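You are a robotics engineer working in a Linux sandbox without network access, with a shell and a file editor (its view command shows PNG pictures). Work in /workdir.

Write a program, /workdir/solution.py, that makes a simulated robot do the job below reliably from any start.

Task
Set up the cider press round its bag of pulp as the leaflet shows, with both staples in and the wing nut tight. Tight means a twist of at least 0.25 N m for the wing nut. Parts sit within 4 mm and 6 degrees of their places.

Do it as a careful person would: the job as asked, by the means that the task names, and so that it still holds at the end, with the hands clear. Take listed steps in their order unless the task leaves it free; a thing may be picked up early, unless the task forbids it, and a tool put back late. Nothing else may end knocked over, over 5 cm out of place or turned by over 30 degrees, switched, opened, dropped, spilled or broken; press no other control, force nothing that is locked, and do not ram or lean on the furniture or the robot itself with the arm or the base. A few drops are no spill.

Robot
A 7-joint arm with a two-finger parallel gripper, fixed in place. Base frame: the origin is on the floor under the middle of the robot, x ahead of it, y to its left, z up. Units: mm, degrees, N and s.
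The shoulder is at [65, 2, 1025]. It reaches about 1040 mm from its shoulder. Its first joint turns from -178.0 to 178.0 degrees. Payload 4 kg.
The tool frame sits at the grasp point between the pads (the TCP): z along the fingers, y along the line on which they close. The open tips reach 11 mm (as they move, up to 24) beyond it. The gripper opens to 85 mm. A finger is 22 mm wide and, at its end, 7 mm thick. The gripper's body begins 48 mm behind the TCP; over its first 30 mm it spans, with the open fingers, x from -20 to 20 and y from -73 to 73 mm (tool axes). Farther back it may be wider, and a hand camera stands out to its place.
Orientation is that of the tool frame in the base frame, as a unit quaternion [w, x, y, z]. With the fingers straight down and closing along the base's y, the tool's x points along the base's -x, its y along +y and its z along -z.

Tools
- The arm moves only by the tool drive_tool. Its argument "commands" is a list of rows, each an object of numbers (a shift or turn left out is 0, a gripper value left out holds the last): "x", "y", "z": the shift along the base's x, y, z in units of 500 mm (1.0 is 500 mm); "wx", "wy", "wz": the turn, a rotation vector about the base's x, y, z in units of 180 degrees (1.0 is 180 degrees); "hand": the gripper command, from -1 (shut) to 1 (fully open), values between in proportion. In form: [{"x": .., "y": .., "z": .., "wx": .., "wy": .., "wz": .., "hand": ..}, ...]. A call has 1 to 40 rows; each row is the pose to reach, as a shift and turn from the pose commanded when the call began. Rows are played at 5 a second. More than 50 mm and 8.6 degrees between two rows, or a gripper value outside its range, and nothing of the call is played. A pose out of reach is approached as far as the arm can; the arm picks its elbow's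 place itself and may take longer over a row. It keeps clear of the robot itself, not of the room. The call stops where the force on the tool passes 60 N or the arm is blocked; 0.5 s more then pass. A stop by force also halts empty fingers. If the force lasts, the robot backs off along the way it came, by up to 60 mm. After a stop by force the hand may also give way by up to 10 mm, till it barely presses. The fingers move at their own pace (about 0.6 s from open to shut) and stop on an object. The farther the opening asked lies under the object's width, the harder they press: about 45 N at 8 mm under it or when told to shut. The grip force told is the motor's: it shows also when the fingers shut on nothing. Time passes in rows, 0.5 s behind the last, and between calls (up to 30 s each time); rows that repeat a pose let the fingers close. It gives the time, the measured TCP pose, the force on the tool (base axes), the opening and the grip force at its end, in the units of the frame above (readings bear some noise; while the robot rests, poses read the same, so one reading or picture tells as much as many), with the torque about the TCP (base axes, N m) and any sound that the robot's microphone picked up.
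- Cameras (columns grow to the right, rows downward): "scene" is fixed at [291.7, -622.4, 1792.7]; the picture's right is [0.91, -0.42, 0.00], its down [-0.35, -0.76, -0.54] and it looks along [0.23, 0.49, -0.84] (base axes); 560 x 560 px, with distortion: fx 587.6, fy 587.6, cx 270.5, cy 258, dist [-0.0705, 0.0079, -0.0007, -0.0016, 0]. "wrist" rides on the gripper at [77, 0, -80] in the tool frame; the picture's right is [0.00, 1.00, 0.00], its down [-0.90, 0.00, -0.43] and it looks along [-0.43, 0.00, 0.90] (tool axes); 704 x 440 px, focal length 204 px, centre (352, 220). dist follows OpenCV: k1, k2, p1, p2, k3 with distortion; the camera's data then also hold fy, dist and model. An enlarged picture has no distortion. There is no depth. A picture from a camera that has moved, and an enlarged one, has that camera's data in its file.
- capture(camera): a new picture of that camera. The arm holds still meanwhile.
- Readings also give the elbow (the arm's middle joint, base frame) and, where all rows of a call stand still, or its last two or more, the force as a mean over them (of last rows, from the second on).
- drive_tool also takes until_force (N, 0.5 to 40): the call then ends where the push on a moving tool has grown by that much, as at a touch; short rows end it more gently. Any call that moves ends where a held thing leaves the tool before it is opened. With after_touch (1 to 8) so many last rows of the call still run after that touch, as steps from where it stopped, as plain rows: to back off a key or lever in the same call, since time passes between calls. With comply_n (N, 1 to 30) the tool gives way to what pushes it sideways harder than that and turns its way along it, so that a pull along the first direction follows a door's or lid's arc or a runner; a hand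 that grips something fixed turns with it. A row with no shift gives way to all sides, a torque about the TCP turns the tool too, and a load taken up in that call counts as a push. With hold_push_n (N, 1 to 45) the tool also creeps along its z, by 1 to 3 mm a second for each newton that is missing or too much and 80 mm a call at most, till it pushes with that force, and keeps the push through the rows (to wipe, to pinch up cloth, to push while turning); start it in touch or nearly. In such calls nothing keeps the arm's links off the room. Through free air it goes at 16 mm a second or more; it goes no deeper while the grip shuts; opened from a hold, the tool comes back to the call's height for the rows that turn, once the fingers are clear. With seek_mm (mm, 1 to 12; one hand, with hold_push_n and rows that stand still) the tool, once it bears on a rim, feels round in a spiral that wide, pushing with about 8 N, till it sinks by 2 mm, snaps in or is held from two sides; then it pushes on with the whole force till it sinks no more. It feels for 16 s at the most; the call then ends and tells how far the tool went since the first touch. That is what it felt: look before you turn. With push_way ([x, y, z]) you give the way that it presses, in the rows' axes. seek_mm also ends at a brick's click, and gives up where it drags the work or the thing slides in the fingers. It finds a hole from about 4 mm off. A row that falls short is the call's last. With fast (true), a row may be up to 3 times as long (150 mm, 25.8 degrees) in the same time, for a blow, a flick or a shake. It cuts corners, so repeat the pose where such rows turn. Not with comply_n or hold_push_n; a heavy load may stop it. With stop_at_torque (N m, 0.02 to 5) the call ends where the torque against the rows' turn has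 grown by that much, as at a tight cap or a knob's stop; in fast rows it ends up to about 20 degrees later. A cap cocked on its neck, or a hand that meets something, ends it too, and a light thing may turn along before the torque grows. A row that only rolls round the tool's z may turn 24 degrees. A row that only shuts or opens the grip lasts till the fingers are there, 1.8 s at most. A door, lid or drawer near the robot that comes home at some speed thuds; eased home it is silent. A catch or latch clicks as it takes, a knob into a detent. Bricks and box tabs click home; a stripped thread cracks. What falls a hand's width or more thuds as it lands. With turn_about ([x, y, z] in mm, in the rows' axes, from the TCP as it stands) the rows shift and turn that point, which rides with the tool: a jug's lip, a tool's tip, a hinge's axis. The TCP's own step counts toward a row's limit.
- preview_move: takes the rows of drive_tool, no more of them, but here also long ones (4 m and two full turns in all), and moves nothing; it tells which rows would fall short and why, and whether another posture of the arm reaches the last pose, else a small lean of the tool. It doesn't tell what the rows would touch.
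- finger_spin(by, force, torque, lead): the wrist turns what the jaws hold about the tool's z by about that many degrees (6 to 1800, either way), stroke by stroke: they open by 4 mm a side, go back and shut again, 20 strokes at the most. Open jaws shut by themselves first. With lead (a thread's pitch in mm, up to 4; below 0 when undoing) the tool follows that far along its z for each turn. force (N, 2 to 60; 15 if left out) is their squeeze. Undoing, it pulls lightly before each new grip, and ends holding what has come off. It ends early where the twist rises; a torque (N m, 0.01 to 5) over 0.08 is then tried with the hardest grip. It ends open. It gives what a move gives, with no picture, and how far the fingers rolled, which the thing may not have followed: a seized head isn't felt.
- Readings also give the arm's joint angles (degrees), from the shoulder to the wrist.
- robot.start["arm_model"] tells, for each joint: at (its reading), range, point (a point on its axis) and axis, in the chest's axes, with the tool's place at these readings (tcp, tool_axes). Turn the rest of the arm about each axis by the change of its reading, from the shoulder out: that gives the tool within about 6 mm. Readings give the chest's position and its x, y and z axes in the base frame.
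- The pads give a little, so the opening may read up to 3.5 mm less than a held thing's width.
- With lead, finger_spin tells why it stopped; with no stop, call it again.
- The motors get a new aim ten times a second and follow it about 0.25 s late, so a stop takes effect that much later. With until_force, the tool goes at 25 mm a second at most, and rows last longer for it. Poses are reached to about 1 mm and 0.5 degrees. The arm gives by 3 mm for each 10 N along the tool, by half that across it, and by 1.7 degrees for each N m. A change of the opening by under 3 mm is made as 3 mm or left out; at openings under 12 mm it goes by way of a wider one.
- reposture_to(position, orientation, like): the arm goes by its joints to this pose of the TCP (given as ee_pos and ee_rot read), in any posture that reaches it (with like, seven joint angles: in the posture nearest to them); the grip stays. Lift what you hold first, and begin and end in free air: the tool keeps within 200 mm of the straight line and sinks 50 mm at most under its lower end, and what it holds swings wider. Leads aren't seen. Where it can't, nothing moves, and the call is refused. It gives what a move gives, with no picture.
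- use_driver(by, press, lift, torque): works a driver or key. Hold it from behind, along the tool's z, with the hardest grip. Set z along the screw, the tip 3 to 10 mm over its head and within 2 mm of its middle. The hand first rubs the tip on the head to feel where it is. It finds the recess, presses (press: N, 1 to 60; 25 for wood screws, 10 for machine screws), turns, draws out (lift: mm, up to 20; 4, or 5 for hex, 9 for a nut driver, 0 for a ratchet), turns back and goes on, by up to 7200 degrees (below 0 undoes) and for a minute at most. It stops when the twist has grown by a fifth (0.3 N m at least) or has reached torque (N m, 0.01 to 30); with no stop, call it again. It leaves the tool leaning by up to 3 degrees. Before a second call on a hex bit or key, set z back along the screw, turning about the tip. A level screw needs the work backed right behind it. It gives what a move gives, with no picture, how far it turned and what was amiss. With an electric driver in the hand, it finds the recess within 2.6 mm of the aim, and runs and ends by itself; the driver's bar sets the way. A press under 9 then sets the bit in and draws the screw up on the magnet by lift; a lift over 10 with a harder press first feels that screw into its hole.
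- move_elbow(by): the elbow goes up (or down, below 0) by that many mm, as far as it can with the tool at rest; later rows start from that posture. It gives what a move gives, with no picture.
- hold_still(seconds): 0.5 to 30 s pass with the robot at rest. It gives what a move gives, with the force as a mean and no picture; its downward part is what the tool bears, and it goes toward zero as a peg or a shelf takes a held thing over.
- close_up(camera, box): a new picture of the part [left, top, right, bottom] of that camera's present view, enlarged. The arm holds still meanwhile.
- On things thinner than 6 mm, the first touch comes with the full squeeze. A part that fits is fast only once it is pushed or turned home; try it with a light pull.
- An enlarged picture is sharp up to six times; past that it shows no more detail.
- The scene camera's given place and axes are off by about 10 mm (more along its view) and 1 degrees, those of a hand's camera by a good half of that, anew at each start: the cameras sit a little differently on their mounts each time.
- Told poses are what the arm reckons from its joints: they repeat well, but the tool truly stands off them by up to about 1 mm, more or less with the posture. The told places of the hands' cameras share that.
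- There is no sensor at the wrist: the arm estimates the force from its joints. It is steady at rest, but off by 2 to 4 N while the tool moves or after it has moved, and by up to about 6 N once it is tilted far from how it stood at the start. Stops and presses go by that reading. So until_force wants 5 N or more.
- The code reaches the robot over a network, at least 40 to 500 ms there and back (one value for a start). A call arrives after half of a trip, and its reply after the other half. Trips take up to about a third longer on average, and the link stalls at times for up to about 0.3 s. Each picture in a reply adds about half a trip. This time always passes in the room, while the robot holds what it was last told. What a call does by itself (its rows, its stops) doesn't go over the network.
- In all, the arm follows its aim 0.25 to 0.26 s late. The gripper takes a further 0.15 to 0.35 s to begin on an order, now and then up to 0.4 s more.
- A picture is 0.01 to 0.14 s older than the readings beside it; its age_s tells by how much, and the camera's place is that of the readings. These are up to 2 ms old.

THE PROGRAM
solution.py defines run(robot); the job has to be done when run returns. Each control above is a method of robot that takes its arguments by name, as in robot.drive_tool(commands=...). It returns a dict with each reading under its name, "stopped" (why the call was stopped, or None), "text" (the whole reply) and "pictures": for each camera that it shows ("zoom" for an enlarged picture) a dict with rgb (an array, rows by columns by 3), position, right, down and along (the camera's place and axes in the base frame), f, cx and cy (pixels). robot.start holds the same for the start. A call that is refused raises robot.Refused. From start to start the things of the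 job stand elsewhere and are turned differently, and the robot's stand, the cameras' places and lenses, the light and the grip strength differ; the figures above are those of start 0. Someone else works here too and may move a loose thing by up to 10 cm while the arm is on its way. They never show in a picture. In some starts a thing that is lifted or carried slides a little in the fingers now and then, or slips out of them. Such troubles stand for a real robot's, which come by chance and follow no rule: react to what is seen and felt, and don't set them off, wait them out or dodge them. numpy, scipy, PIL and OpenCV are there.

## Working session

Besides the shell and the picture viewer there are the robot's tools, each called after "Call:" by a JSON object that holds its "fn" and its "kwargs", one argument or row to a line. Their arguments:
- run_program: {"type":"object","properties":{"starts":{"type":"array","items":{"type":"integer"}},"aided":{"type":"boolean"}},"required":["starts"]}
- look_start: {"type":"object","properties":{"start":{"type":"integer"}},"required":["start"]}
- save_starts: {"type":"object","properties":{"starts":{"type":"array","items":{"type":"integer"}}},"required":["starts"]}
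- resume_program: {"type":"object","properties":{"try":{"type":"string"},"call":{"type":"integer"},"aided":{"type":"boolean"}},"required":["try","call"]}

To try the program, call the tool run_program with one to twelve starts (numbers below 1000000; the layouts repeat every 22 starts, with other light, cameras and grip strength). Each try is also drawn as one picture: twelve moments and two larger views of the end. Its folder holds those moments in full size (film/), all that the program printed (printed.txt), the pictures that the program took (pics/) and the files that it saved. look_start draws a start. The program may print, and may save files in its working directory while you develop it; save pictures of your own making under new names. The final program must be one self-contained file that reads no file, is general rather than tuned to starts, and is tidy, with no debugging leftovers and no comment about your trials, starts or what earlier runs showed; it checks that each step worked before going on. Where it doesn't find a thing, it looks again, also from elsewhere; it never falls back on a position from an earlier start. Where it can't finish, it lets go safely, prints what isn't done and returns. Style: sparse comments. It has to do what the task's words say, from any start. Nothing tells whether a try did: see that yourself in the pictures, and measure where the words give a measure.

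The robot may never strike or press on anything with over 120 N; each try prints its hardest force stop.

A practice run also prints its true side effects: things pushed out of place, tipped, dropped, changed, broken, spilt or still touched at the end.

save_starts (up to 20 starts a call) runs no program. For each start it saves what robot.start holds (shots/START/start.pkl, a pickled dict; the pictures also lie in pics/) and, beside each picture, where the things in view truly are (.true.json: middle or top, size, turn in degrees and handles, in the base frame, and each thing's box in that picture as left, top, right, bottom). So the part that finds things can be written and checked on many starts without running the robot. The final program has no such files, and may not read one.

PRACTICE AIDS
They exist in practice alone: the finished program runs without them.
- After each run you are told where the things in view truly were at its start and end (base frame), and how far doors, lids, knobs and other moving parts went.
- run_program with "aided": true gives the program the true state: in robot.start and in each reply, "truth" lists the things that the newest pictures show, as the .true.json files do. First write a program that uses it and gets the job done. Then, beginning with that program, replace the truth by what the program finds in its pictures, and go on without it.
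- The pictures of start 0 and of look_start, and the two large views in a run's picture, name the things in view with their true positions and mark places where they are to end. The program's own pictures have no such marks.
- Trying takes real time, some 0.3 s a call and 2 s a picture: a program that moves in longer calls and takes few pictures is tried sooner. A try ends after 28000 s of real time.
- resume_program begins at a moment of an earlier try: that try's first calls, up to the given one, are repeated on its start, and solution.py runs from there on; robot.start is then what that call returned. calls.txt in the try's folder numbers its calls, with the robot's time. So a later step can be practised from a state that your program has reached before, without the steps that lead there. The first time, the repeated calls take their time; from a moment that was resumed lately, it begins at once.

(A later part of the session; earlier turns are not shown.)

```bash
cd /workdir; ls; ls runs; wc -l dev/src/*.py; grep -nE "TROUBLE|placed|stroke|fit " runs/012_start1/printed.txt | cut -c1-170 | head -150
```

```text
dev
pics
runs
shots
solution.py
src
start0
002_start3
004_start0
005_start0
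006_start0
007_start7
008_start18
009_start0
009_start2
010_start1
011_start1
012_start1
45:   fit basket half 0.75 moved [ 0.1  0.  -0. ] [-0.   0.   0.2] at [626.6 -69.9 791.4] yaw 82.8 tilt 0.0
49:   fit basket half 0.80 moved [ 0.2 -0.1  0. ] [-0.   0.  -0.1] at [626.8 -70.  791.4] yaw 82.8 tilt 0.0
54:   fit basket half 0.77 moved [-0.1  0.1 -0.5] [-0.1 -0.1  0.1] at [ 514.4   95.5 1040.3] yaw 89.9 tilt 0.3
58:   fit basket half 0.67 moved [ 0.1 -0.3  0.4] [0.6 0.3 0. ] at [514.9  96.1 838.3] yaw 89.8 tilt 0.5
66:   fit basket half 0.60 moved [0.1 0.1 0.4] [ 0.2 -0.1 -0.3] at [514.2  92.6 823.7] yaw 89.7 tilt 0.2
67:   placed basket half 0.6 0.4 0.4
71:   fit basket half 0.81 moved [ 0.2 -0.2 -0. ] [-0.  0. -0.] at [582.  193.8 791.4] yaw 66.1 tilt 0.0
75:   fit basket half 0.78 moved [ 0.5 -0.  -0. ] [-0.   0.  -0.1] at [582.5 193.8 791.4] yaw 66.0 tilt 0.0
80:   fit basket half 0.77 moved [ 0.   0.1 -0.4] [ 0.2 -0.2  0. ] at [ 514.1    5.3 1039.5] yaw -90.0 tilt 0.6
84:   fit basket half 0.60 moved [0.4 0.3 0.7] [-0.7  0.6  0.1] at [515.1   5.5 837.8] yaw -90.1 tilt 0.8
85:   fit basket half 0.62 moved [0.1 0.4 0.4] [-0.9  0.3  0.1] at [514.8   5.4 838.1] yaw -90.1 tilt 0.7
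86:   fit basket half 0.62 moved [0.  0.1 0.1] [-0.1  0.1 -0. ] at [514.9   5.3 838.1] yaw -90.1 tilt 0.8
87:   fit basket half 0.60 moved [-0.1  0.1 -0.1] [-0.2 -0.2 -0. ] at [515.    5.3 837.9] yaw -90.1 tilt 0.8
88:   fit basket half 0.61 moved [-0.1  0.1 -0.1] [-0.  -0.1 -0. ] at [514.9   5.3 838. ] yaw -90.1 tilt 0.8
89:   fit basket half 0.62 moved [0.1 0.4 0.4] [-0.9  0.3  0.1] at [514.8   5.4 838.1] yaw -90.1 tilt 0.7
90:   fit basket half 0.62 moved [0.  0.1 0.1] [-0.1  0.1 -0. ] at [514.9   5.3 838.1] yaw -90.1 tilt 0.8
91:   fit basket half 0.61 moved [0. 0. 0.] [ 0.  0. -0.] at [514.9   5.3 838.1] yaw -90.1 tilt 0.8
92:   fit basket half 0.61 moved [ 0. -0.  0.] [0. 0. 0.] at [514.9   5.3 838.1] yaw -90.1 tilt 0.8
93:   fit basket half 0.62 moved [0.1 0.4 0.4] [-0.9  0.3  0.1] at [514.8   5.4 838.1] yaw -90.1 tilt 0.7
94:   fit basket half 0.62 moved [0.  0.1 0.1] [-0.1  0.1 -0. ] at [514.9   5.3 838.1] yaw -90.1 tilt 0.8
95:   fit basket half 0.61 moved [0. 0. 0.] [ 0.  0. -0.] at [514.9   5.3 838.1] yaw -90.1 tilt 0.8
96:   fit basket half 0.61 moved [ 0. -0.  0.] [0. 0. 0.] at [514.9   5.3 838.1] yaw -90.1 tilt 0.8
97:   fit basket half 0.62 moved [0.1 0.4 0.4] [-0.9  0.3  0.1] at [514.8   5.4 838.1] yaw -90.1 tilt 0.7
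98:   fit basket half 0.62 moved [0.  0.1 0.1] [-0.1  0.1 -0. ] at [514.9   5.3 838.1] yaw -90.1 tilt 0.8
99:   fit basket half 0.61 moved [0. 0. 0.] [ 0.  0. -0.] at [514.9   5.3 838.1] yaw -90.1 tilt 0.8
100:   fit basket half 0.61 moved [ 0. -0.  0.] [0. 0. 0.] at [514.9   5.3 838.1] yaw -90.1 tilt 0.8
108:   fit basket half 0.65 moved [ 0.9 -0.2  0.6] [-0.2 -0.2 -0.1] at [515.2   8.7 823.5] yaw -90.2 tilt 0.2
109:   placed basket half 0.65 1.1 0.3
114:   fit staple holder 0.89 moved [ 0.2 -0.5 -0. ] [-0.   0.   0.3] at [396.7 230.6 758.7] yaw 90.0 tilt 0.1
118:   fit staple holder 0.92 moved [ 0.1 -0.3 -0. ] [-0.   0.  -0.2] at [396.8 230.3 758.7] yaw 89.9 tilt 0.1
123:   fit staple 0.76 moved [-0.1  0.5  2.4] [-0.6 -0.   0. ] at [ 425.3   51.  1010.8] yaw 92.3 tilt 0.3
127:   fit staple 0.79 moved [ 0.  -0.  -2.5] [ 0.2  0.  -0.1] at [425.2  51.3 911.3] yaw 92.5 tilt 0.2
135:   fit staple 0.66 moved [-0.  -0.2 -2.6] [ 0.1 -0.   0.4] at [424.7  50.4 867.6] yaw 92.8 tilt 0.1
136:   placed staple 0.66 2.6 0.4
140:   fit staple holder 0.85 moved [ 0.7 -0.2 -0. ] [ 0.  -0.   1.2] at [ 396.8 -129.1  758.6] yaw 89.9 tilt 0.1
144:   fit staple holder 0.91 moved [-0.1 -0.  -0. ] [ 0.  -0.   0.2] at [ 396.7 -129.1  758.6] yaw 90.1 tilt 0.1
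149:   fit staple 0.67 moved [-0.  -0.1  3.5] [ 0.1 -0.  -0.1] at [ 605.4   50.7 1009.9] yaw -88.0 tilt 0.4
153:   fit staple 0.69 moved [ 0.  -0.1 -2.2] [-0.3 -0.  -0.1] at [604.8  50.8 911.2] yaw -87.4 tilt 0.4
161:   fit staple 0.76 moved [ 0.4 -0.2  1.1] [0.  0.4 0.9] at [605.1  49.9 871.3] yaw -86.6 tilt 0.4
162:   placed staple 0.76 1.2 1.0
167:   fit half lid 0.62 moved [-0.   0.2 -0. ] [ 0.  0. -0.] at [ 411.8 -251.4  757.4] yaw 170.0 tilt 0.0
171:   fit half lid 0.84 moved [ 0.2 -0.  -0. ] [ 0.  0. -0.] at [ 412.  -251.4  757.4] yaw 170.0 tilt 0.0
176:   fit half lid 0.73 moved [ 0.1 -0.2 -0.5] [-0.2  0.   0. ] at [ 514.2    4.3 1005.6] yaw -90.1 tilt 0.2
180:   fit half lid 0.78 moved [0.1 0.2 0.2] [-0.3 -0.9 -0.1] at [514.6   4.1 899.7] yaw -89.6 tilt 0.9
188:   fit half lid 0.81 moved [1.4 0.2 0.4] [-2.3  1.8 -0.3] at [515.7  11.8 879.4] yaw -90.3 tilt 3.0
189:   placed half lid 0.81 1.5 3.0
193:   fit half lid 0.76 moved [-0.   0.1  0. ] [0.  0.  0.1] at [ 670.8 -409.1  757.4] yaw 0.1 tilt 0.0
197:   fit half lid 0.70 moved [-0.1  0.   0. ] [0. 0. 0.] at [ 670.8 -409.1  757.4] yaw 0.1 tilt 0.0
202:   fit half lid 0.67 moved [ 0.2  0.  -0.7] [ 0.1  0.4 -0. ] at [ 514.9   97.4 1005.6] yaw 90.2 tilt 0.4
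206:   fit half lid 0.67 moved [ 0.2 -0.2 -0.8] [ 0.4 -1.8 -0.4] at [514.6  97.7 899.5] yaw 90.6 tilt 2.1
214:   fit half lid 0.71 moved [-0.1 -0.3  1.6] [-1.1 -0.2 -0.7] at [514.5  89.3 880.2] yaw 89.3 tilt 1.1
215:   placed half lid 0.71 1.6 1.3
220:   fit notched block 0.92 moved [ 0.5  0.2 -0. ] [ 0.   0.  -0.1] at [527.6 493.1 753.4] yaw 165.5 tilt 0.0
224:   fit notched block 0.19 moved [2.7 2.  0. ] [ 0.  -0.  -2.1] at [530.3 495.1 753.4] yaw 163.4 tilt 0.0
225:!! TROUBLE the notched block is not where it was
230:   fit notched block 0.21 moved [-9.1  3.3 -0. ] [ 0.  -0.  -0.4] at [518.6 496.4 753.4] yaw 165.1 tilt 0.0
231:   fit plain block 0.73 moved [-1.4 -1.2 -0. ] [0.  0.  0.1] at [578.5 410.  752.4] yaw 22.0 tilt 0.0
232:   fit plain block 0.61 moved [-0.2  0.  -0. ] [-0.   0.  -0.2] at [627.2 320.1 752.4] yaw 154.5 tilt 0.0
238:   fit notched block 0.87 moved [ 0.3  0.4 -0. ] [ 0. -0. -0.] at [343.1 170.9 753.4] yaw 91.6 tilt 0.0
242:   fit notched block 0.90 moved [ 0.1  0.2 -0. ] [ 0. -0. -0.] at [343.3 171.1 753.4] yaw 91.6 tilt 0.0
247:   fit notched block 0.88 moved [-0.9 -0.7  0.2] [-0.1 -0.4  0.5] at [ 485.1   48.9 1000.9] yaw -90.8 tilt 0.4
251:   fit notched block 0.90 moved [0. 0. 0.] [ 0.1 -0.1 -0. ] at [486.8  51.  907.1] yaw -90.3 tilt 0.2
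259:   fit notched block 0.90 moved [ 0.8 -0.7 -1.3] [-1.   0.2  0.5] at [487.2  49.8 889.8] yaw -89.5 tilt 1.0
260:   placed notched block 0.9 1.7 1.1
264:   fit notched block 0.89 moved [ 0.5  0.6 -0. ] [-0.  -0.   0.1] at [609.  472.9 753.4] yaw 165.0 tilt 0.0
268:   fit notched block 0.88 moved [ 0.6 -0.1  0. ] [-0.  -0.  -0.2] at [609.5 472.7 753.4] yaw 164.8 tilt 0.0
271:!! TROUBLE the arm was stopped on its way (stopped in row 6: the held thing left the tool; the commanded pose is now the measured one)
272:!! TROUBLE the notched block left the fingers
277:   fit plain block 0.64 moved [ 0.8  1.2 -0. ] [-0.  -0.  -0.3] at [579.2 411.3 752.4] yaw 21.7 tilt 0.0
278:   fit plain block 0.67 moved [-0.5  0.4 -0. ] [ 0.  -0.   0.1] at [626.7 320.5 752.4] yaw 154.6 tilt 0.0
283:   fit notched block 0.89 moved [ 0.6  0.  -0. ] [-0. -0.  0.] at [608.2 471.9 753.4] yaw 164.7 tilt 0.0
287:   fit notched block 0.90 moved [ 0.3  0.2 -0. ] [-0.  -0.  -0.1] at [608.4 472.  753.4] yaw 164.5 tilt 0.0
292:   fit notched block 0.80 moved [ 0.4 -0.5 -0.3] [0.2 0.2 0.1] at [ 542.4   50.8 1001.6] yaw -90.2 tilt 0.7
296:   fit notched block 0.85 moved [-0.1 -0.1  0. ] [-0.2  0.  -0.1] at [542.8  50.5 906. ] yaw -90.1 tilt 0.2
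304:   fit notched block 0.86 moved [-0.2 -0.5  1.3] [ 0.6 -0.1 -0.1] at [542.1  50.1 892. ] yaw -90.1 tilt 0.7
305:   placed notched block 0.86 1.5 0.6
310:   fit plain block 0.77 moved [ 1.8  0.3 -0. ] [ 0.  -0.   0.5] at [581.  411.6 752.4] yaw 22.1 tilt 0.0
314:   fit plain block 0.64 moved [ 0.9 -0.2 -0. ] [ 0.  -0.  -0.4] at [581.9 411.5 752.4] yaw 21.8 tilt 0.0
320:   fit plain block 0.82 moved [-1.2  0.   1.2] [-0.1 -1.1 -0.2] at [513.   74.4 998.7] yaw 0.1 tilt 1.5
324:   fit plain block 0.84 moved [ 0.   0.  -0.4] [-0.4  0.3  0.1] at [515.   74.5 925.8] yaw -0.4 tilt 0.4
332:   fit plain block 0.89 moved [-0.1 -0.3 -1.2] [-1.3  0.6  0.1] at [514.5  74.5 908.7] yaw 0.1 tilt 1.5
333:   placed plain block 0.89 1.3 1.5
337:   fit plain block 0.82 moved [ 1.   0.1 -0. ] [-0.  -0.   0.1] at [627.8 320.7 752.3] yaw 154.7 tilt 0.0
341:   fit plain block 0.85 moved [-0.5  0.1 -0. ] [-0. -0. -0.] at [627.3 320.7 752.3] yaw 154.7 tilt 0.0
346:   fit plain block 0.84 moved [-0.  -0.5  1. ] [-0.3 -0.6  0.2] at [514.   26.7 999.2] yaw 179.5 tilt 1.1
350:   fit plain block 0.83 moved [-0.  -0.  -0.1] [ 0.1 -0.1 -0.1] at [514.9  27.  925.1] yaw -180.0 tilt 0.4
353:!! TROUBLE the plain block did not go down into its place
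357:   fit plain block 0.86 moved [ 0.  -0.1  0.2] [-0.  -0.1 -0.1] at [514.1  27.3 999.7] yaw -179.9 tilt 0.8
361:   fit plain block 0.84 moved [-0.1 -0.  -0.2] [ 0.3 -0.  -0. ] at [514.5  26.4 925.8] yaw -179.8 tilt 0.3
364:!! TROUBLE the plain block did not go down into its place
367:!! TROUBLE the arm was stopped on its way (stopped in row 20: the held thing left the tool; the commanded pose is now the measured one)
368:!! TROUBLE the plain block left the fingers
372:   fit pressure plate 0.72 moved [ 0.1 -0.  -0. ] [-0. -0.  0.] at [ 727.  -224.5  751.4] yaw 6.8 tilt 0.0
373:   fit wing nut 0.71 moved [-0.2  0.2 -0. ] [ 0.   0.  -0.1] at [ 463.6 -427.4  758.4] yaw 16.6 tilt 0.0
378:   fit plain block 0.54 moved [ 1.5  0.  -0. ] [-0.   0.   0.5] at [ 549.9 -145.4  752.4] yaw 59.1 tilt 0.0
382:   fit plain block 0.54 moved [ 0.1  0.5 -0. ] [ 0.  -0.   0.5] at [ 550.1 -144.9  752.4] yaw 59.6 tilt 0.0
387:   fit plain block 0.86 moved [-1.2  0.3  1. ] [ 0.2 -0.6  0.9] at [513.5  26.6 998.9] yaw -1.0 tilt 0.7
391:   fit plain block 0.82 moved [-0.1  0.1  0.1] [ 0.  -0.3 -0.1] at [514.1  26.3 926.1] yaw 0.2 tilt 0.5
394:!! TROUBLE the plain block did not go down into its place
398:   fit plain block 0.81 moved [ 0.1 -0.1  0.1] [ 0.2  0.3 -0. ] at [ 514.4   25.9 1000.5] yaw -0.3 tilt 0.5
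402:   fit plain block 0.82 moved [-0.1  0.1 -0.2] [-0.1 -0.4 -0.1] at [514.9  26.5 925.3] yaw -0.3 tilt 0.7
405:!! TROUBLE the plain block did not go down into its place
409:   fit plain block 0.84 moved [0.  0.  0.2] [-0.1  0.8 -0.1] at [ 561.9 -199.6  821.3] yaw -0.2 tilt 0.7
417:   fit plain block 0.57 moved [ 1.2 -0.  -0. ] [ 0.  -0.  -0.6] at [ 563.1 -199.1  752.4] yaw -0.6 tilt 0.0
421:   fit plain block 0.81 moved [-0.9  0.3 -0. ] [ 0.  -0.   0.2] at [ 562.2 -198.8  752.4] yaw -0.3 tilt 0.0
424:!! TROUBLE the arm was stopped on its way (stopped in row 7: the held thing left the tool; the commanded pose is now the measured one)
425:!! TROUBLE the plain block left the fingers
430:   fit wing nut 0.76 moved [-0.2  0.1 -0. ] [0.  0.  0.1] at [ 463.4 -427.2  758.4] yaw 16.8 tilt 0.0
435:   fit plain block 0.59 moved [ 0.7 -0.3 -0. ] [ 0.  -0.  -0.5] at [ 551.6 -193.5  752.4] yaw -0.3 tilt 0.0
439:   fit plain block 0.85 moved [-0.8  0.7 -0. ] [ 0.  -0.   0.6] at [ 550.7 -192.9  752.3] yaw 0.3 tilt 0.0
444:   fit plain block 0.87 moved [-0.3  0.4  0.7] [ 0.3 -0.5  0.4] at [513.6  25.5 999.1] yaw -0.4 tilt 0.7
448:   fit plain block 0.83 moved [-0.1  0.1 -0. ] [ 0.  -0.2 -0. ] at [514.3  26.4 925.2] yaw -0.3 tilt 0.2
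451:!! TROUBLE the plain block did not go down into its place
455:   fit plain block 0.83 moved [ 0. -0.  0.] [-0.3  0.2  0.2] at [514.9  26.7 999.7] yaw 0.0 tilt 0.2
459:   fit plain block 0.82 moved [-0.1  0.1  0.1] [ 0.2 -0.3 -0.1] at [514.6  26.7 925.6] yaw 0.1 tilt 0.2
462:!! TROUBLE the plain block did not go down into its place
466:   fit plain block 0.84 moved [-0.   0.   0.6] [-0.   0.1  0. ] at [ 562.  -199.2  821.4] yaw -0.3 tilt 0.3
474:   fit plain block 0.62 moved [ 1.1 -0.5 -0. ] [ 0.   0.  -0.4] at [ 563.  -199.6  752.4] yaw -0.4 tilt 0.0
478:   fit plain block 0.82 moved [ 0.1  0.7 -0. ] [0.  0.  0.6] at [ 563.1 -198.9  752.4] yaw 0.2 tilt 0.0
483:   fit plain block 0.81 moved [-1.  -0.   1.1] [ 0.  -0.8  0.5] at [513.5  26.4 999. ] yaw -0.8 tilt 0.9
487:   fit plain block 0.83 moved [-0.   0.1 -0.1] [-0.1 -0.1  0.1] at [515.1  26.5 925.7] yaw -0.0 tilt 0.3
495:   fit plain block 0.78 moved [ 0.2 -0.2 -0.8] [ 0.8 -0.4  0.2] at [514.7  26.5 909.1] yaw 0.1 tilt 0.9
496:   placed plain block 0.78 0.9 0.9
500:   fit pressure plate 0.82 moved [0.1 0.3 0. ] [0.  0.  0.3] at [ 727.2 -224.2  751.4] yaw 7.1 tilt 0.0
504:   fit pressure plate 0.91 moved [0.1 0.2 0. ] [ 0.   0.  -0.7] at [ 727.3 -224.   751.4] yaw 6.4 tilt 0.0
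509:   fit pressure plate 0.83 moved [ 0.   0.6 -0.3] [-0.2 -0.8  0.1] at [ 514.7   49.5 1000.3] yaw 29.7 tilt 1.0
513:   fit pressure plate 0.83 moved [ 0.1  0.1 -0.2] [0.3 0.2 0.5] at [514.3  50.6 984.1] yaw 29.7 tilt 0.3
521:   fit pressure plate 0.76 moved [ 1.1 -0.4  1.4] [-0.  -0.1 -0.2] at [515.7  50.5 934.5] yaw 29.8 tilt 0.1
522:   placed pressure plate 0.76 1.8 0.2
526:   fit wing nut 0.81 moved [ 0.8 -0.5 -0. ] [ 0.  -0.   0.2] at [ 464.2 -427.7  758.4] yaw 16.9 tilt 0.0
530:   fit wing nut 0.91 moved [-0.1 -0.5 -0. ] [ 0.  -0.  -0.4] at [ 464.1 -428.2  758.4] yaw 16.6 tilt 0.0
535:   fit wing nut 0.90 moved [-0.1 -0.1  0.1] [-0.1 -0.8 -0.1] at [ 515.1   50.7 1005.7] yaw 0.2 tilt 1.0
539:   fit wing nut 0.93 moved [ 0.4 -0.1 -0.3] [ 0.3  0.2 -0. ] at [514.7  51.3 990.4] yaw -0.4 tilt 0.5
542:stroke -5.60526024426331 84.3947397557367 [514.1  51.  987.1]
548:stroke 90.20273044703241 180.20273044703242 [515.   51.4 987.5]
554:stroke 89.9164463101751 179.9164463101751 [515.   51.1 986.2]
560:stroke 90.14457389609028 180.14457389609026 [515.3  50.6 984.6]
566:stroke 89.9661866756936 179.96618667569362 [515.   50.7 984.4]
572:stroke 89.93027380615274 179.93027380615274 [515.1  51.  982.9]
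578:stroke 90.62568328471039 180.6256832847104 [515.   50.6 981.8]
584:stroke 90.07545701053802 180.075457010538 [514.8  51.1 980.6]
590:stroke 89.8209397139912 179.8209397139912 [515.3  50.6 980. ]
596:stroke 90.41292618169892 180.41292618169894 [515.   51.7 978.8]
602:stroke 90.38922576478029 180.3892257647803 [515.1  50.6 977.3]
608:stroke 90.065440953151 180.06544095315098 [515.1  50.6 975.6]wc: 'dev/src/*.py': No such file or directory
```

```bash
cd /workdir/dev; cat src/e_job.py
```

```text
cat: src/e_job.py: No such file or directory
```

```bash
cd /workdir; wc -l src/*.py; ls dev; cat src/e_job.py
```

```text
  190 src/a_geo.py
  166 src/b_parts.py
  338 src/c_see.py
  151 src/d_arm.py
  459 src/e_job.py
 1304 total
build.py
col.py
exp2.py
explib.py
geo.py
hook.py
kin.py
lay.py
m1.py
m2.py
m3.py
m5.py
m6.py
m7.py
measure.py
models0.py
mont.py
sheet.py
show.py
sol.py
t_col.py
t_kin.py
t_leaf.py
t_plan.py
t_press.py
t_surv.py
v.sh
x_survey.py


# ---------------------------------------------------------------- choosing a grip

class Grip:
    """The tool's pose in a thing's frame, with the width held and the opening to come with."""

    def __init__(self, T, width, cost):
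        self.T, self.width, self.cost, self.opening = T, width, cost, width + 18


def grips_of(thing):
    """Grips from above, tilted about the closing line and, for far things, rolled out of it."""
    up = thing.T[2, :3]
    rolls = (0, 8, -8, 16, -16) if thing.kind in (NOTCHED, PLAIN, NUT) else (0,)
    for at, axis, width, cost in thing.kind.grips:
        for y, tilt, roll in itertools.product((axis, -axis), range(-48, 49, 8), rolls):
            z = unit(rotation(tilt * y) @ -(up - (up @ y) * y))
            R = np.array([np.cross(y, z), y, z]).T @ rotation([roll, 0, 0])
            lean = np.radians(abs(tilt))
            tip = at + up * (8.5 * np.sin(lean) + 7.5 * (np.cos(lean) - 1) + abs(roll) / 8)
            yield Grip(frame(R, tip - (fingertip(width) - 7.5) * R[:, 2]), width, cost + abs(tilt) / 10 + abs(roll) / 2)


def crowding(gap, wanted):
    return np.inf if gap < 1.0 else 3 * max(0, 1 - gap / wanted) ** 2


def room_for_hand(arm, T, opening, things, way):
    """The least gap between these things and the arm while the hand comes to this pose along the way."""
    skin = hand_shape(round(opening)).skin
    return min(gap_between(arm.forearm(T), np.eye(4), things, 80) - 50,
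               *(gap_between(skin, shifted(T, back * way), things, 12) for back in (0, 20, 45, 80)))


def cost_of_setting(arm, T, width, others):
    if not all(arm.posture(shifted(T, up * UP)) for up in (0, 60)):
        return np.inf
    return crowding(room_for_hand(arm, T, width + 7, others, UP), 7)


def plan(arm, thing, goals, others, table):
    """The cheapest grip that takes the thing to one of the goals (pose, cost): cost, grip and goal."""
    options = []
    for grip in grips_of(thing):
        T = thing.T @ grip.T
        start = arm.posture(T)
        if start and arm.posture(shifted(T, (90 if thing.kind is HALF else 35) * UP)):
            for goal, cost in goals:
                if end := arm.posture(goal @ grip.T):
                    options.append((grip.cost + cost + 0.4 * ((start[6] / 165) ** 4 + (end[6] / 165) ** 4), grip, goal))

    @functools.cache
    def cost_of_taking(grip):
        T, costs = thing.T @ grip.T, {}
        for side, cost in ((9, 0), (5, 0.5)):
            opening = grip.width + 2 * side
            costs[opening] = (cost + crowding(room_for_hand(arm, T, opening, others, -T[:3, 2]), 10)
                              + crowding(room_for_hand(arm, T, opening, [thing], -T[:3, 2]), 3)
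                              + crowding(apply(T, hand_shape(opening).corners)[:, 2].min() - table, 2))
            if costs[opening] < 0.5:
                break
        grip.opening = min(costs, key=costs.get)
        return costs[grip.opening]

    best = np.inf, None, None
    for cost, grip, goal in sorted(options, key=lambda o: o[0]):
        if cost > best[0] - 0.2:
            break
        if cost + cost_of_taking(grip) < best[0]:
            cost += cost_of_taking(grip) + cost_of_setting(arm, goal @ grip.T, grip.width, others)
            best = min(best, (cost, grip, goal), key=lambda o: o[0])
    return best


def way_out(thing, others):
    """The level shift that the thing needs before it can rise clear of its neighbours."""
    def room(shift, heights):
        return min(gap_between(thing.kind.shape.skin, shifted(thing.T, shift + up * UP), others, 8) for up in heights)

    options = [np.zeros(3)] + [far * level(angle) for far in (10, 22, 40) for angle in range(0, 360, 30)]
    least = min(room(options[0], [2]), 3) - 1
    for wanted in (3, 1):
        for shift in options:
            if room(shift, (10, 20, 35, 55)) > wanted and min(room(shift * part, [3]) for part in (0.5, 1)) > least:
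                return shift
    return options[0]


# ---------------------------------------------------------------- the job

STEPS = HALF, HALF, STAPLE, STAPLE, LID, LID, NOTCHED, NOTCHED, PLAIN, PLAIN, PLATE, NUT
REGRIP_COST = 5.0


class Job:
    def __init__(self, robot):
        self.robot, self.arm = robot, Arm(robot)
        self.mount, self.press = np.eye(4), None
        self.fixtures, self.parts, self.trodden = [], [], []
        self.held = self.grip = None

    @property
    def table(self):
        return self.press.T[2, 3]

    def look(self, points=None):
        return self.arm.look(self.mount, points)

    def others(self, *but):
        return [t for t in [self.press, *self.fixtures, *self.parts] if t not in but]

    def placed(self, kind):
        return [t for t in self.parts if t.kind is kind and t.place is not None]

    def loose(self, kind=None):
        return [t for t in self.parts if t.place is None and kind in (None, t.kind)]

    def missing(self):
        known = [t.kind for t in self.parts + self.fixtures]
        kinds = HALF, LEAFLET, LID, NOTCHED, PLAIN, PLATE, NUT
        return [kind for kind in kinds for _ in range((STEPS.count(kind) or 1) - known.count(kind))]

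    # ---- finding things

    def find_press(self):
        arm, scene = self.arm, self.robot.start['pictures']['scene']
        eye, along = np.array(scene['position']), np.array(scene['along'])
        ahead = arm.bearing(eye + along * (TABLE - eye[2]) / along[2])[0]
        for azimuth in np.clip(ahead + np.array([0, 45, -45, 90, -90, 135, -135]), -160, 160):
            arm.reposture(arm.from_polar(azimuth, 500, TABLE + 380, 0, -15))
            search = Search([self.look()], pose(*arm.shoulder[:2], TABLE, azimuth), (280, 760, -330, 330), [])
            score, self.press = search.best(PRESS, freedom=UNCALIBRATED)
            if score > 0.15 and self.calibrate():
                return
        raise Trouble('the press was not found')

    def calibrate(self):
        arm, press, views, seen = self.arm, self.press, [], {}
        for sideways, twist in ((20, 100), (-20, -100), (0, 0)):
            arm.go(arm.viewpoint(press.T[:3, 3] + 60 * UP, 340, sideways, 0, twist))
            views.append(view := self.look(apply(press.T, [*drum(150, 0, 40).reshape(-1, 3), 235 * UP])))
            own = Search([view], press.T, (-30, 30, -30, 30), []).best(PRESS, tries=3, freedom=UNCALIBRATED)[1]
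            if own is None:
                return False
            face_press(own, view)
            seen[view] = inv(view.T) @ own.T
            if twist > 0:
                views.append(self.look(apply(arm.T, box(-14, 14, -58, 58, -30, 16).reshape(-1, 3))))
        press.T = pose(*own.T[:3, 3], yaw_of(own.T))
        self.mount = calibrate(press, views, self.mount, (10, 8, 6, 4, 3), seen)
        self.mount = calibrate(press, views, self.mount, (2, 1.5, 1))
        return min(agreement(press, [view]) for view in seen) > 0.45

    def look_down(self, spot, distance, size, sideways=0, twist=0):
        lean = np.interp(self.arm.bearing(spot)[1], (540, 760), (-6, -24))
        self.travel(self.arm.viewpoint(spot, distance, sideways, lean, twist))
        deep, wide = size
        return self.look(apply(pose(*spot, self.arm.bearing(spot)[0]), [[-deep, 0, 0], [deep, 0, 0], [0, wide, 0], [0, -wide, 0]]))

    def take_stock(self, views, patch, limits):
        """Forgets loose parts that these views show to be gone, and searches them for what is missing."""
        for thing in self.loose():
            showing = [v for v in views if v.shows(thing, self.others(thing))]
            if showing and thing.kind is not STAPLE and confirm(thing, showing, self.others(thing)) < FOUND:
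                self.parts.remove(thing)
        search = Search(views, patch, limits, self.others())
        for kind in self.missing():
            score, thing = search.best(kind)
            if score > FOUND:
                (self.fixtures if kind is LEAFLET else self.parts).append(thing)
                self.trodden.append(thing.middle[:2])
                search.cover([thing])

    def survey(self, aside=0):
        azimuth, radius = self.arm.bearing(self.press.T[:3, 3])
        patch = pose(*self.arm.shoulder[:2], self.table, azimuth)
        views = [self.look_down(apply(patch, (radius + out) * level(turn + aside)), 440, (200, 290))
                 for turn, out in ((36, -10), (0, -30), (-36, -10), (-38, 220), (-12, 220), (12, 220), (38, 220))]
        self.take_stock(views, patch, (100, 980, -780, 780))
        for side in (1, -1):
            spot = self.press.T @ pose(-118, side * 180)
            if not any(t.kind is HOLDER and norm(t.middle - spot[:3, 3]) < 150 for t in self.fixtures):
                for far in (30, 110):
                    score, holder = Search(views, spot, (-far, far, -far, far), self.others()).best(HOLDER)
                    if score > FOUND + 0.1:
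                        self.fixtures.append(holder)
                        self.parts.append(Thing(STAPLE, holder.T @ pose(z=36), holder))
                        break

    def search_round(self, point):
        spot, views = np.append(point[:2], self.table), []
        for sideways, twist in ((0, 0), (18, 60), (-18, -60)):
            views.append(self.look_down(spot, 400, (200, 240), sideways, twist))
            self.take_stock(views, pose(*spot), (-240, 240, -240, 240))
            if not set(self.missing()) - {LEAFLET}:
                break

    # ---- moving

    def aloft(self, T):
        """This pose, raised and drawn in so that the hand and its load pass over everything."""
        points = hand_shape(40).corners
        if self.held:
            points = np.vstack([points, apply(inv(self.grip.T), self.held.kind.shape.corners)])
        rise = self.table + SPINDLE_TOP + 28 - apply(T, points)[:, 2].min()
        return self.arm.pulled_in(shifted(T, max(0, rise) * UP), self.arm.bearing(self.press.T[:3, 3])[1] + 110)

    def go(self, *goals, **options):
        try:
            self.arm.go(*goals, **options)
        finally:
            self.check_hold()

    def travel(self, goal, **options):
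        if abs(self.arm.joints[2]) > 50:
            self.go(self.aloft(self.arm.T))
            self.arm.note(self.robot.move_elbow(by=150))
        self.go(self.aloft(self.arm.T), self.aloft(goal), goal, **options)

    def ease(self, *goals, force=8, step=6):
        """A slow move that ends at a touch; tells whether it did."""
        stopped = self.arm.move(*goals, step=step, turn=3, until_force=force)
        self.check_hold()
        return bool(stopped)

    def check_hold(self):
        if self.held and self.arm.gap < 0.4 * self.grip.width:
            thing, self.held = self.held, None
            self.parts.remove(thing)
            raise Trouble(f'the {thing.kind.name} left the fingers')

    # ---- taking and setting down

    def goals(self, kind):
        taken = [t.place for t in self.placed(kind)]
        turns = range(0, 360, 30 if kind in (PLATE, NUT) else kind.period)
        return [(self.press.T @ place @ pose(yaw=turn), 0) for k, place in enumerate(kind.places) if k not in taken
                for turn in turns]

    def rests(self, thing):
        """Free poses on the table, among the places where parts have been seen to stand."""
        hull, spots = cv2.convexHull(np.float32([*self.trodden, self.press.T[:2, 3]])), []
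        azimuth = self.arm.bearing(self.press.T[:3, 3])[0]
        outline = drum(thing.kind.shape.radius, 0, 60).reshape(-1, 3)
        for radius, turn in itertools.product(range(420, 680, 30), range(-60, 61, 4)):
            spot = pose(*(self.arm.shoulder + radius * level(azimuth + turn))[:2], self.table)
            room = gap_between(np.vstack([outline * [k, k, 1] for k in (0, 0.5, 1)]), spot, self.others(thing), 50)
            inside = cv2.pointPolygonTest(hull, spot[:2, 3].tolist(), True)
            if room > 5 and inside > 0:
                spots.append((norm(spot[:2, 3] - thing.middle[:2]) / 1000 + abs(radius - 540) / 300
                              - room / 25 - min(inside, 40) / 40, spot))
        spots.sort(key=lambda s: s[0])
        centred = pose(*-thing.kind.shape.middle[:2])
        return [(spot @ pose(yaw=yaw) @ centred, cost - spots[0][0]) for cost, spot in spots[:9:4] for yaw in range(0, 360, 45)]

    def choose(self, kind):
        """The part to take, its grip, where it goes, and whether that is its place or a rest on the way."""
        options = []
        for thing in self.loose(kind):
            cost, grip, goal = plan(self.arm, thing, self.goals(kind), self.others(thing), self.table)
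            if kind is NUT and grip and grip.cost > 0:
                cost = np.inf
            options.append((cost, thing, grip, goal, True))
        if kind is not STAPLE and min([o[0] for o in options], default=0) > REGRIP_COST:
            for thing in self.loose(kind):
                rests = self.rests(thing)
                for _ in range(6):
                    cost, grip, rest = plan(self.arm, thing, rests, self.others(thing), self.table)
                    if grip is None:
                        break
                    if plan(self.arm, Thing(kind, rest), self.goals(kind), self.others(thing), self.table)[0] < 3.5:
                        options.append((cost + REGRIP_COST, thing, grip, rest, False))
                        break
                    rests = [r for r in rests if r[0] is not rest]
        cost, *choice = min(options, key=lambda o: o[0], default=[np.inf])
        if cost == np.inf:
            raise Trouble(f'no {kind.name} is in reach')
        return choice

    def take(self, thing, grip):
        arm, mark = self.arm, thing.holder or thing
        T = thing.T @ grip.T
        self.travel(arm.pulled_in(shifted(T, -95 * T[:3, 2])), gap=grip.opening)
        for near in (False, True):
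            view, before = self.look(mark.bounds(15 if near else 40)), mark.T
            if mark.kind is not STAPLE and confirm(mark, [view], self.others(mark)) < FOUND:
                raise Trouble(f'the {thing.kind.name} is not where it was')
            if thing.holder:
                thing.T = mark.T @ pose(z=36)
            if near and norm((mark.T - before)[:3, 3]) > 6:
                raise Trouble(f'the {thing.kind.name} has moved')
            T = thing.T @ grip.T
            if not near:
                self.go(shifted(T, -70 * T[:3, 2]))
            if norm((T - arm.T)[:3, 3]) > 1.2 and self.ease(T, force=10):
                raise Trouble(f'the fingers met something by the {thing.kind.name}')
        if abs(arm.fingers(0) - grip.width + 1) > 5:
            raise Trouble(f'the fingers did not close on the {thing.kind.name}')
        grip.T = inv(thing.T) @ arm.T
        self.held, self.grip = thing, grip
        shift = np.zeros(3) if thing.holder else way_out(thing, self.others(thing))
        T, thing.holder = shifted(arm.T, shift), None
        if shift.any():
            self.ease(shifted(arm.T, 3 * UP), shifted(T, 3 * UP), force=15)
        self.go(arm.pulled_in(shifted(T, (120 if thing.kind is HALF else 50) * UP)), step=15)

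    def inspect_hold(self, points=()):
        """Measures how the thing sits in the fingers; returns the view."""
        thing = self.held
        thing.T = self.arm.T @ inv(self.grip.T)
        view = self.look([*thing.bounds(15), *points])
        thing.T = view.tool @ inv(self.grip.T)
        if fit_held(thing, view) < 0.4:
            raise Trouble(f'the {thing.kind.name} is not seen in the fingers')
        self.grip.T = inv(thing.T) @ view.tool
        return view

    def drift(self, view):
        return drift([self.press, *self.placed(HALF)], view, self.others())

    def staple_goal(self, goal):
        holes = np.array([apply(half.T, [11, y, 102]) for half in self.placed(HALF) for y in (-90.1, 90.1)])
        one, two = holes[np.argsort(norm(holes - goal[:3, 3], axis=1))[:2]]
        across = np.degrees(np.arctan2(*(one - two)[1::-1]))
        return pose(*(one + two)[:2] / 2, goal[2, 3], yaw_of(goal) + wrap(across - yaw_of(goal), 180))

    def bring(self, goal):
        """Lines the held part up over its place; returns the tool's pose for that place."""
        arm, kind = self.arm, self.held.kind
        aside = kind.aside * goal[:3, 0]
        self.travel(self.aloft(shifted(goal @ self.grip.T, aside)))
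        self.inspect_hold()
        if cost_of_setting(arm, goal @ self.grip.T, self.grip.width - 3, self.others(self.held)) == np.inf:
            raise Trouble(f'the {kind.name} sits badly in the fingers')
        entry = shifted(goal @ self.grip.T, aside + kind.entry * UP)
        self.go(self.aloft(entry), step=15)
        if self.ease(entry, step=8):
            raise Trouble(f'the {kind.name} met something on its way down')
        view = self.inspect_hold(apply(goal, drum(70, 0, 0, n=8)[0]))
        return shifted(goal, self.drift(view)) @ self.grip.T

    def set_in_place(self, goal):
        arm, thing, kind = self.arm, self.held, self.held.kind
        place = int(np.argmin([norm((self.press.T @ p - goal)[:3] @ [*kind.shape.middle, 1]) for p in kind.places]))
        if kind is STAPLE:
            goal = self.staple_goal(goal)
        T = self.bring(goal)
        if kind is NUT:
            self.ease(shifted(T, kind.entry * UP), T, force=6, step=2)
            self.screw_nut()
            thing.place = place
            return
        slack = 8 if kind is STAPLE else 2.5
        self.ease(shifted(T, kind.entry * UP), shifted(T, -(slack + 2) * UP), force=7, step=2.5)
        if arm.T[2, 3] > T[2, 3] + slack and kind in (STAPLE, PLATE):
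            arm.play([arm.T] * 3, hold_push_n=12, seek_mm=5, push_way=[0, 0, -1])
            self.check_hold()
        if arm.T[2, 3] > T[2, 3] + slack:
            raise Trouble(f'the {kind.name} did not go down into its place')
        thing.T = goal
        self.release()
        view = self.look(thing.bounds(30))
        shift = self.drift(view)
        thing.T = shifted(goal, shift)
        score = fit(thing, [view], self.others(thing), END_ON if kind is STAPLE else ON_PRESS)
        thing.T = shifted(thing.T, -shift)
        off, turn = norm(thing.middle - apply(goal, kind.shape.middle)), norm(rotvec(thing.T @ inv(goal)))
        print('   placed', kind.name, round(score, 2), round(off, 1), round(turn, 1))
        if score < 0.3 or off > (6 if kind is STAPLE else 3) or turn > 4 and kind.period:
            raise Trouble(f'the {kind.name} is not in its place')
        thing.place = place

    def set_aside(self, rest):
        arm, thing = self.arm, self.held
        self.travel(arm.pulled_in(shifted(rest @ self.grip.T, 70 * UP)))
        self.inspect_hold()
        T = rest @ self.grip.T
        self.ease(shifted(T, 25 * UP), shifted(T, -6 * UP), force=7, step=4)
        thing.T = rest
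        self.release()

    def release(self):
        arm = self.arm
        self.held = None
        arm.fingers(max(self.grip.width + 7, 15))
        self.go(shifted(arm.T, 25 * UP), step=8)
        self.go(arm.pulled_in(shifted(arm.T, 60 * UP)))

    def screw_nut(self):
        arm = self.arm
        for stroke in range(12):
            twist = arm.polar(arm.T)[5]
            by = twist + 90 if twist > -60 else 30
            print('stroke', twist, by, arm.T[:3, 3])
            stopped = arm.move(turned(arm.T, -by / 2 * UP), turned(arm.T, -by * UP), hold_push_n=6, stop_at_torque=0.4)
            if stopped:
                break
            T = arm.T
            arm.fingers(50)
            back = shifted(T, 42 * UP)
            arm.go(back, turned(back, 90 * UP), turned(back, 180 * UP))
            self.ease(turned(T, 180 * UP))
            arm.fingers(0)
        self.release()

    def back_off(self):
        """Leaves whatever went wrong the way the hand came."""
        arm = self.arm
        if not self.held and self.grip:
            arm.fingers(max(arm.gap, self.grip.opening))
        if arm.T[2, 3] < self.aloft(arm.T)[2, 3] - 10:
            arm.move(arm.pulled_in(shifted(arm.T, 70 * (UP if self.held else -arm.T[:3, 2]))), step=12)

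    def put_down(self):
        """Sets the held thing on a free spot of the table."""
        others = self.others(self.held)
        rests = [(cost + cost_of_setting(self.arm, rest @ self.grip.T, self.grip.width, others), rest)
                 for rest, cost in self.rests(self.held)]
        self.set_aside(min(rests, key=lambda r: r[0])[1])

    def fit_part(self, kind):
        """Brings one more part of this kind to its place, with a fresh look after every trouble."""
        wanted, trouble, goal, retry = len(self.placed(kind)) + 1, None, None, False
        for attempt in range(9):
            try:
                if trouble:
                    self.back_off()
                if self.held and retry:
                    retry = False
                    self.set_in_place(goal)
                    return
                if self.held:
                    self.put_down()
                elif trouble:
                    self.search_round(where)
                if not self.loose(kind):
                    self.survey((9, -9, 0)[attempt % 3])
                trouble = None
                thing, self.grip, goal, retry = self.choose(kind)
                self.take(thing, self.grip)
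                if retry:
                    self.set_in_place(goal)
                    return
                self.set_aside(goal)
            except Trouble as error:
                trouble, where = error, self.arm.T[:3, 3]
        raise trouble or Trouble(f'the {kind.name} could not be fitted')


def run(robot):
    job = Job(robot)
    try:
        job.find_press()
        job.survey()
        for kind in STEPS:
            job.fit_part(kind)
    except Trouble as why:
        print('Not done:', why)
```

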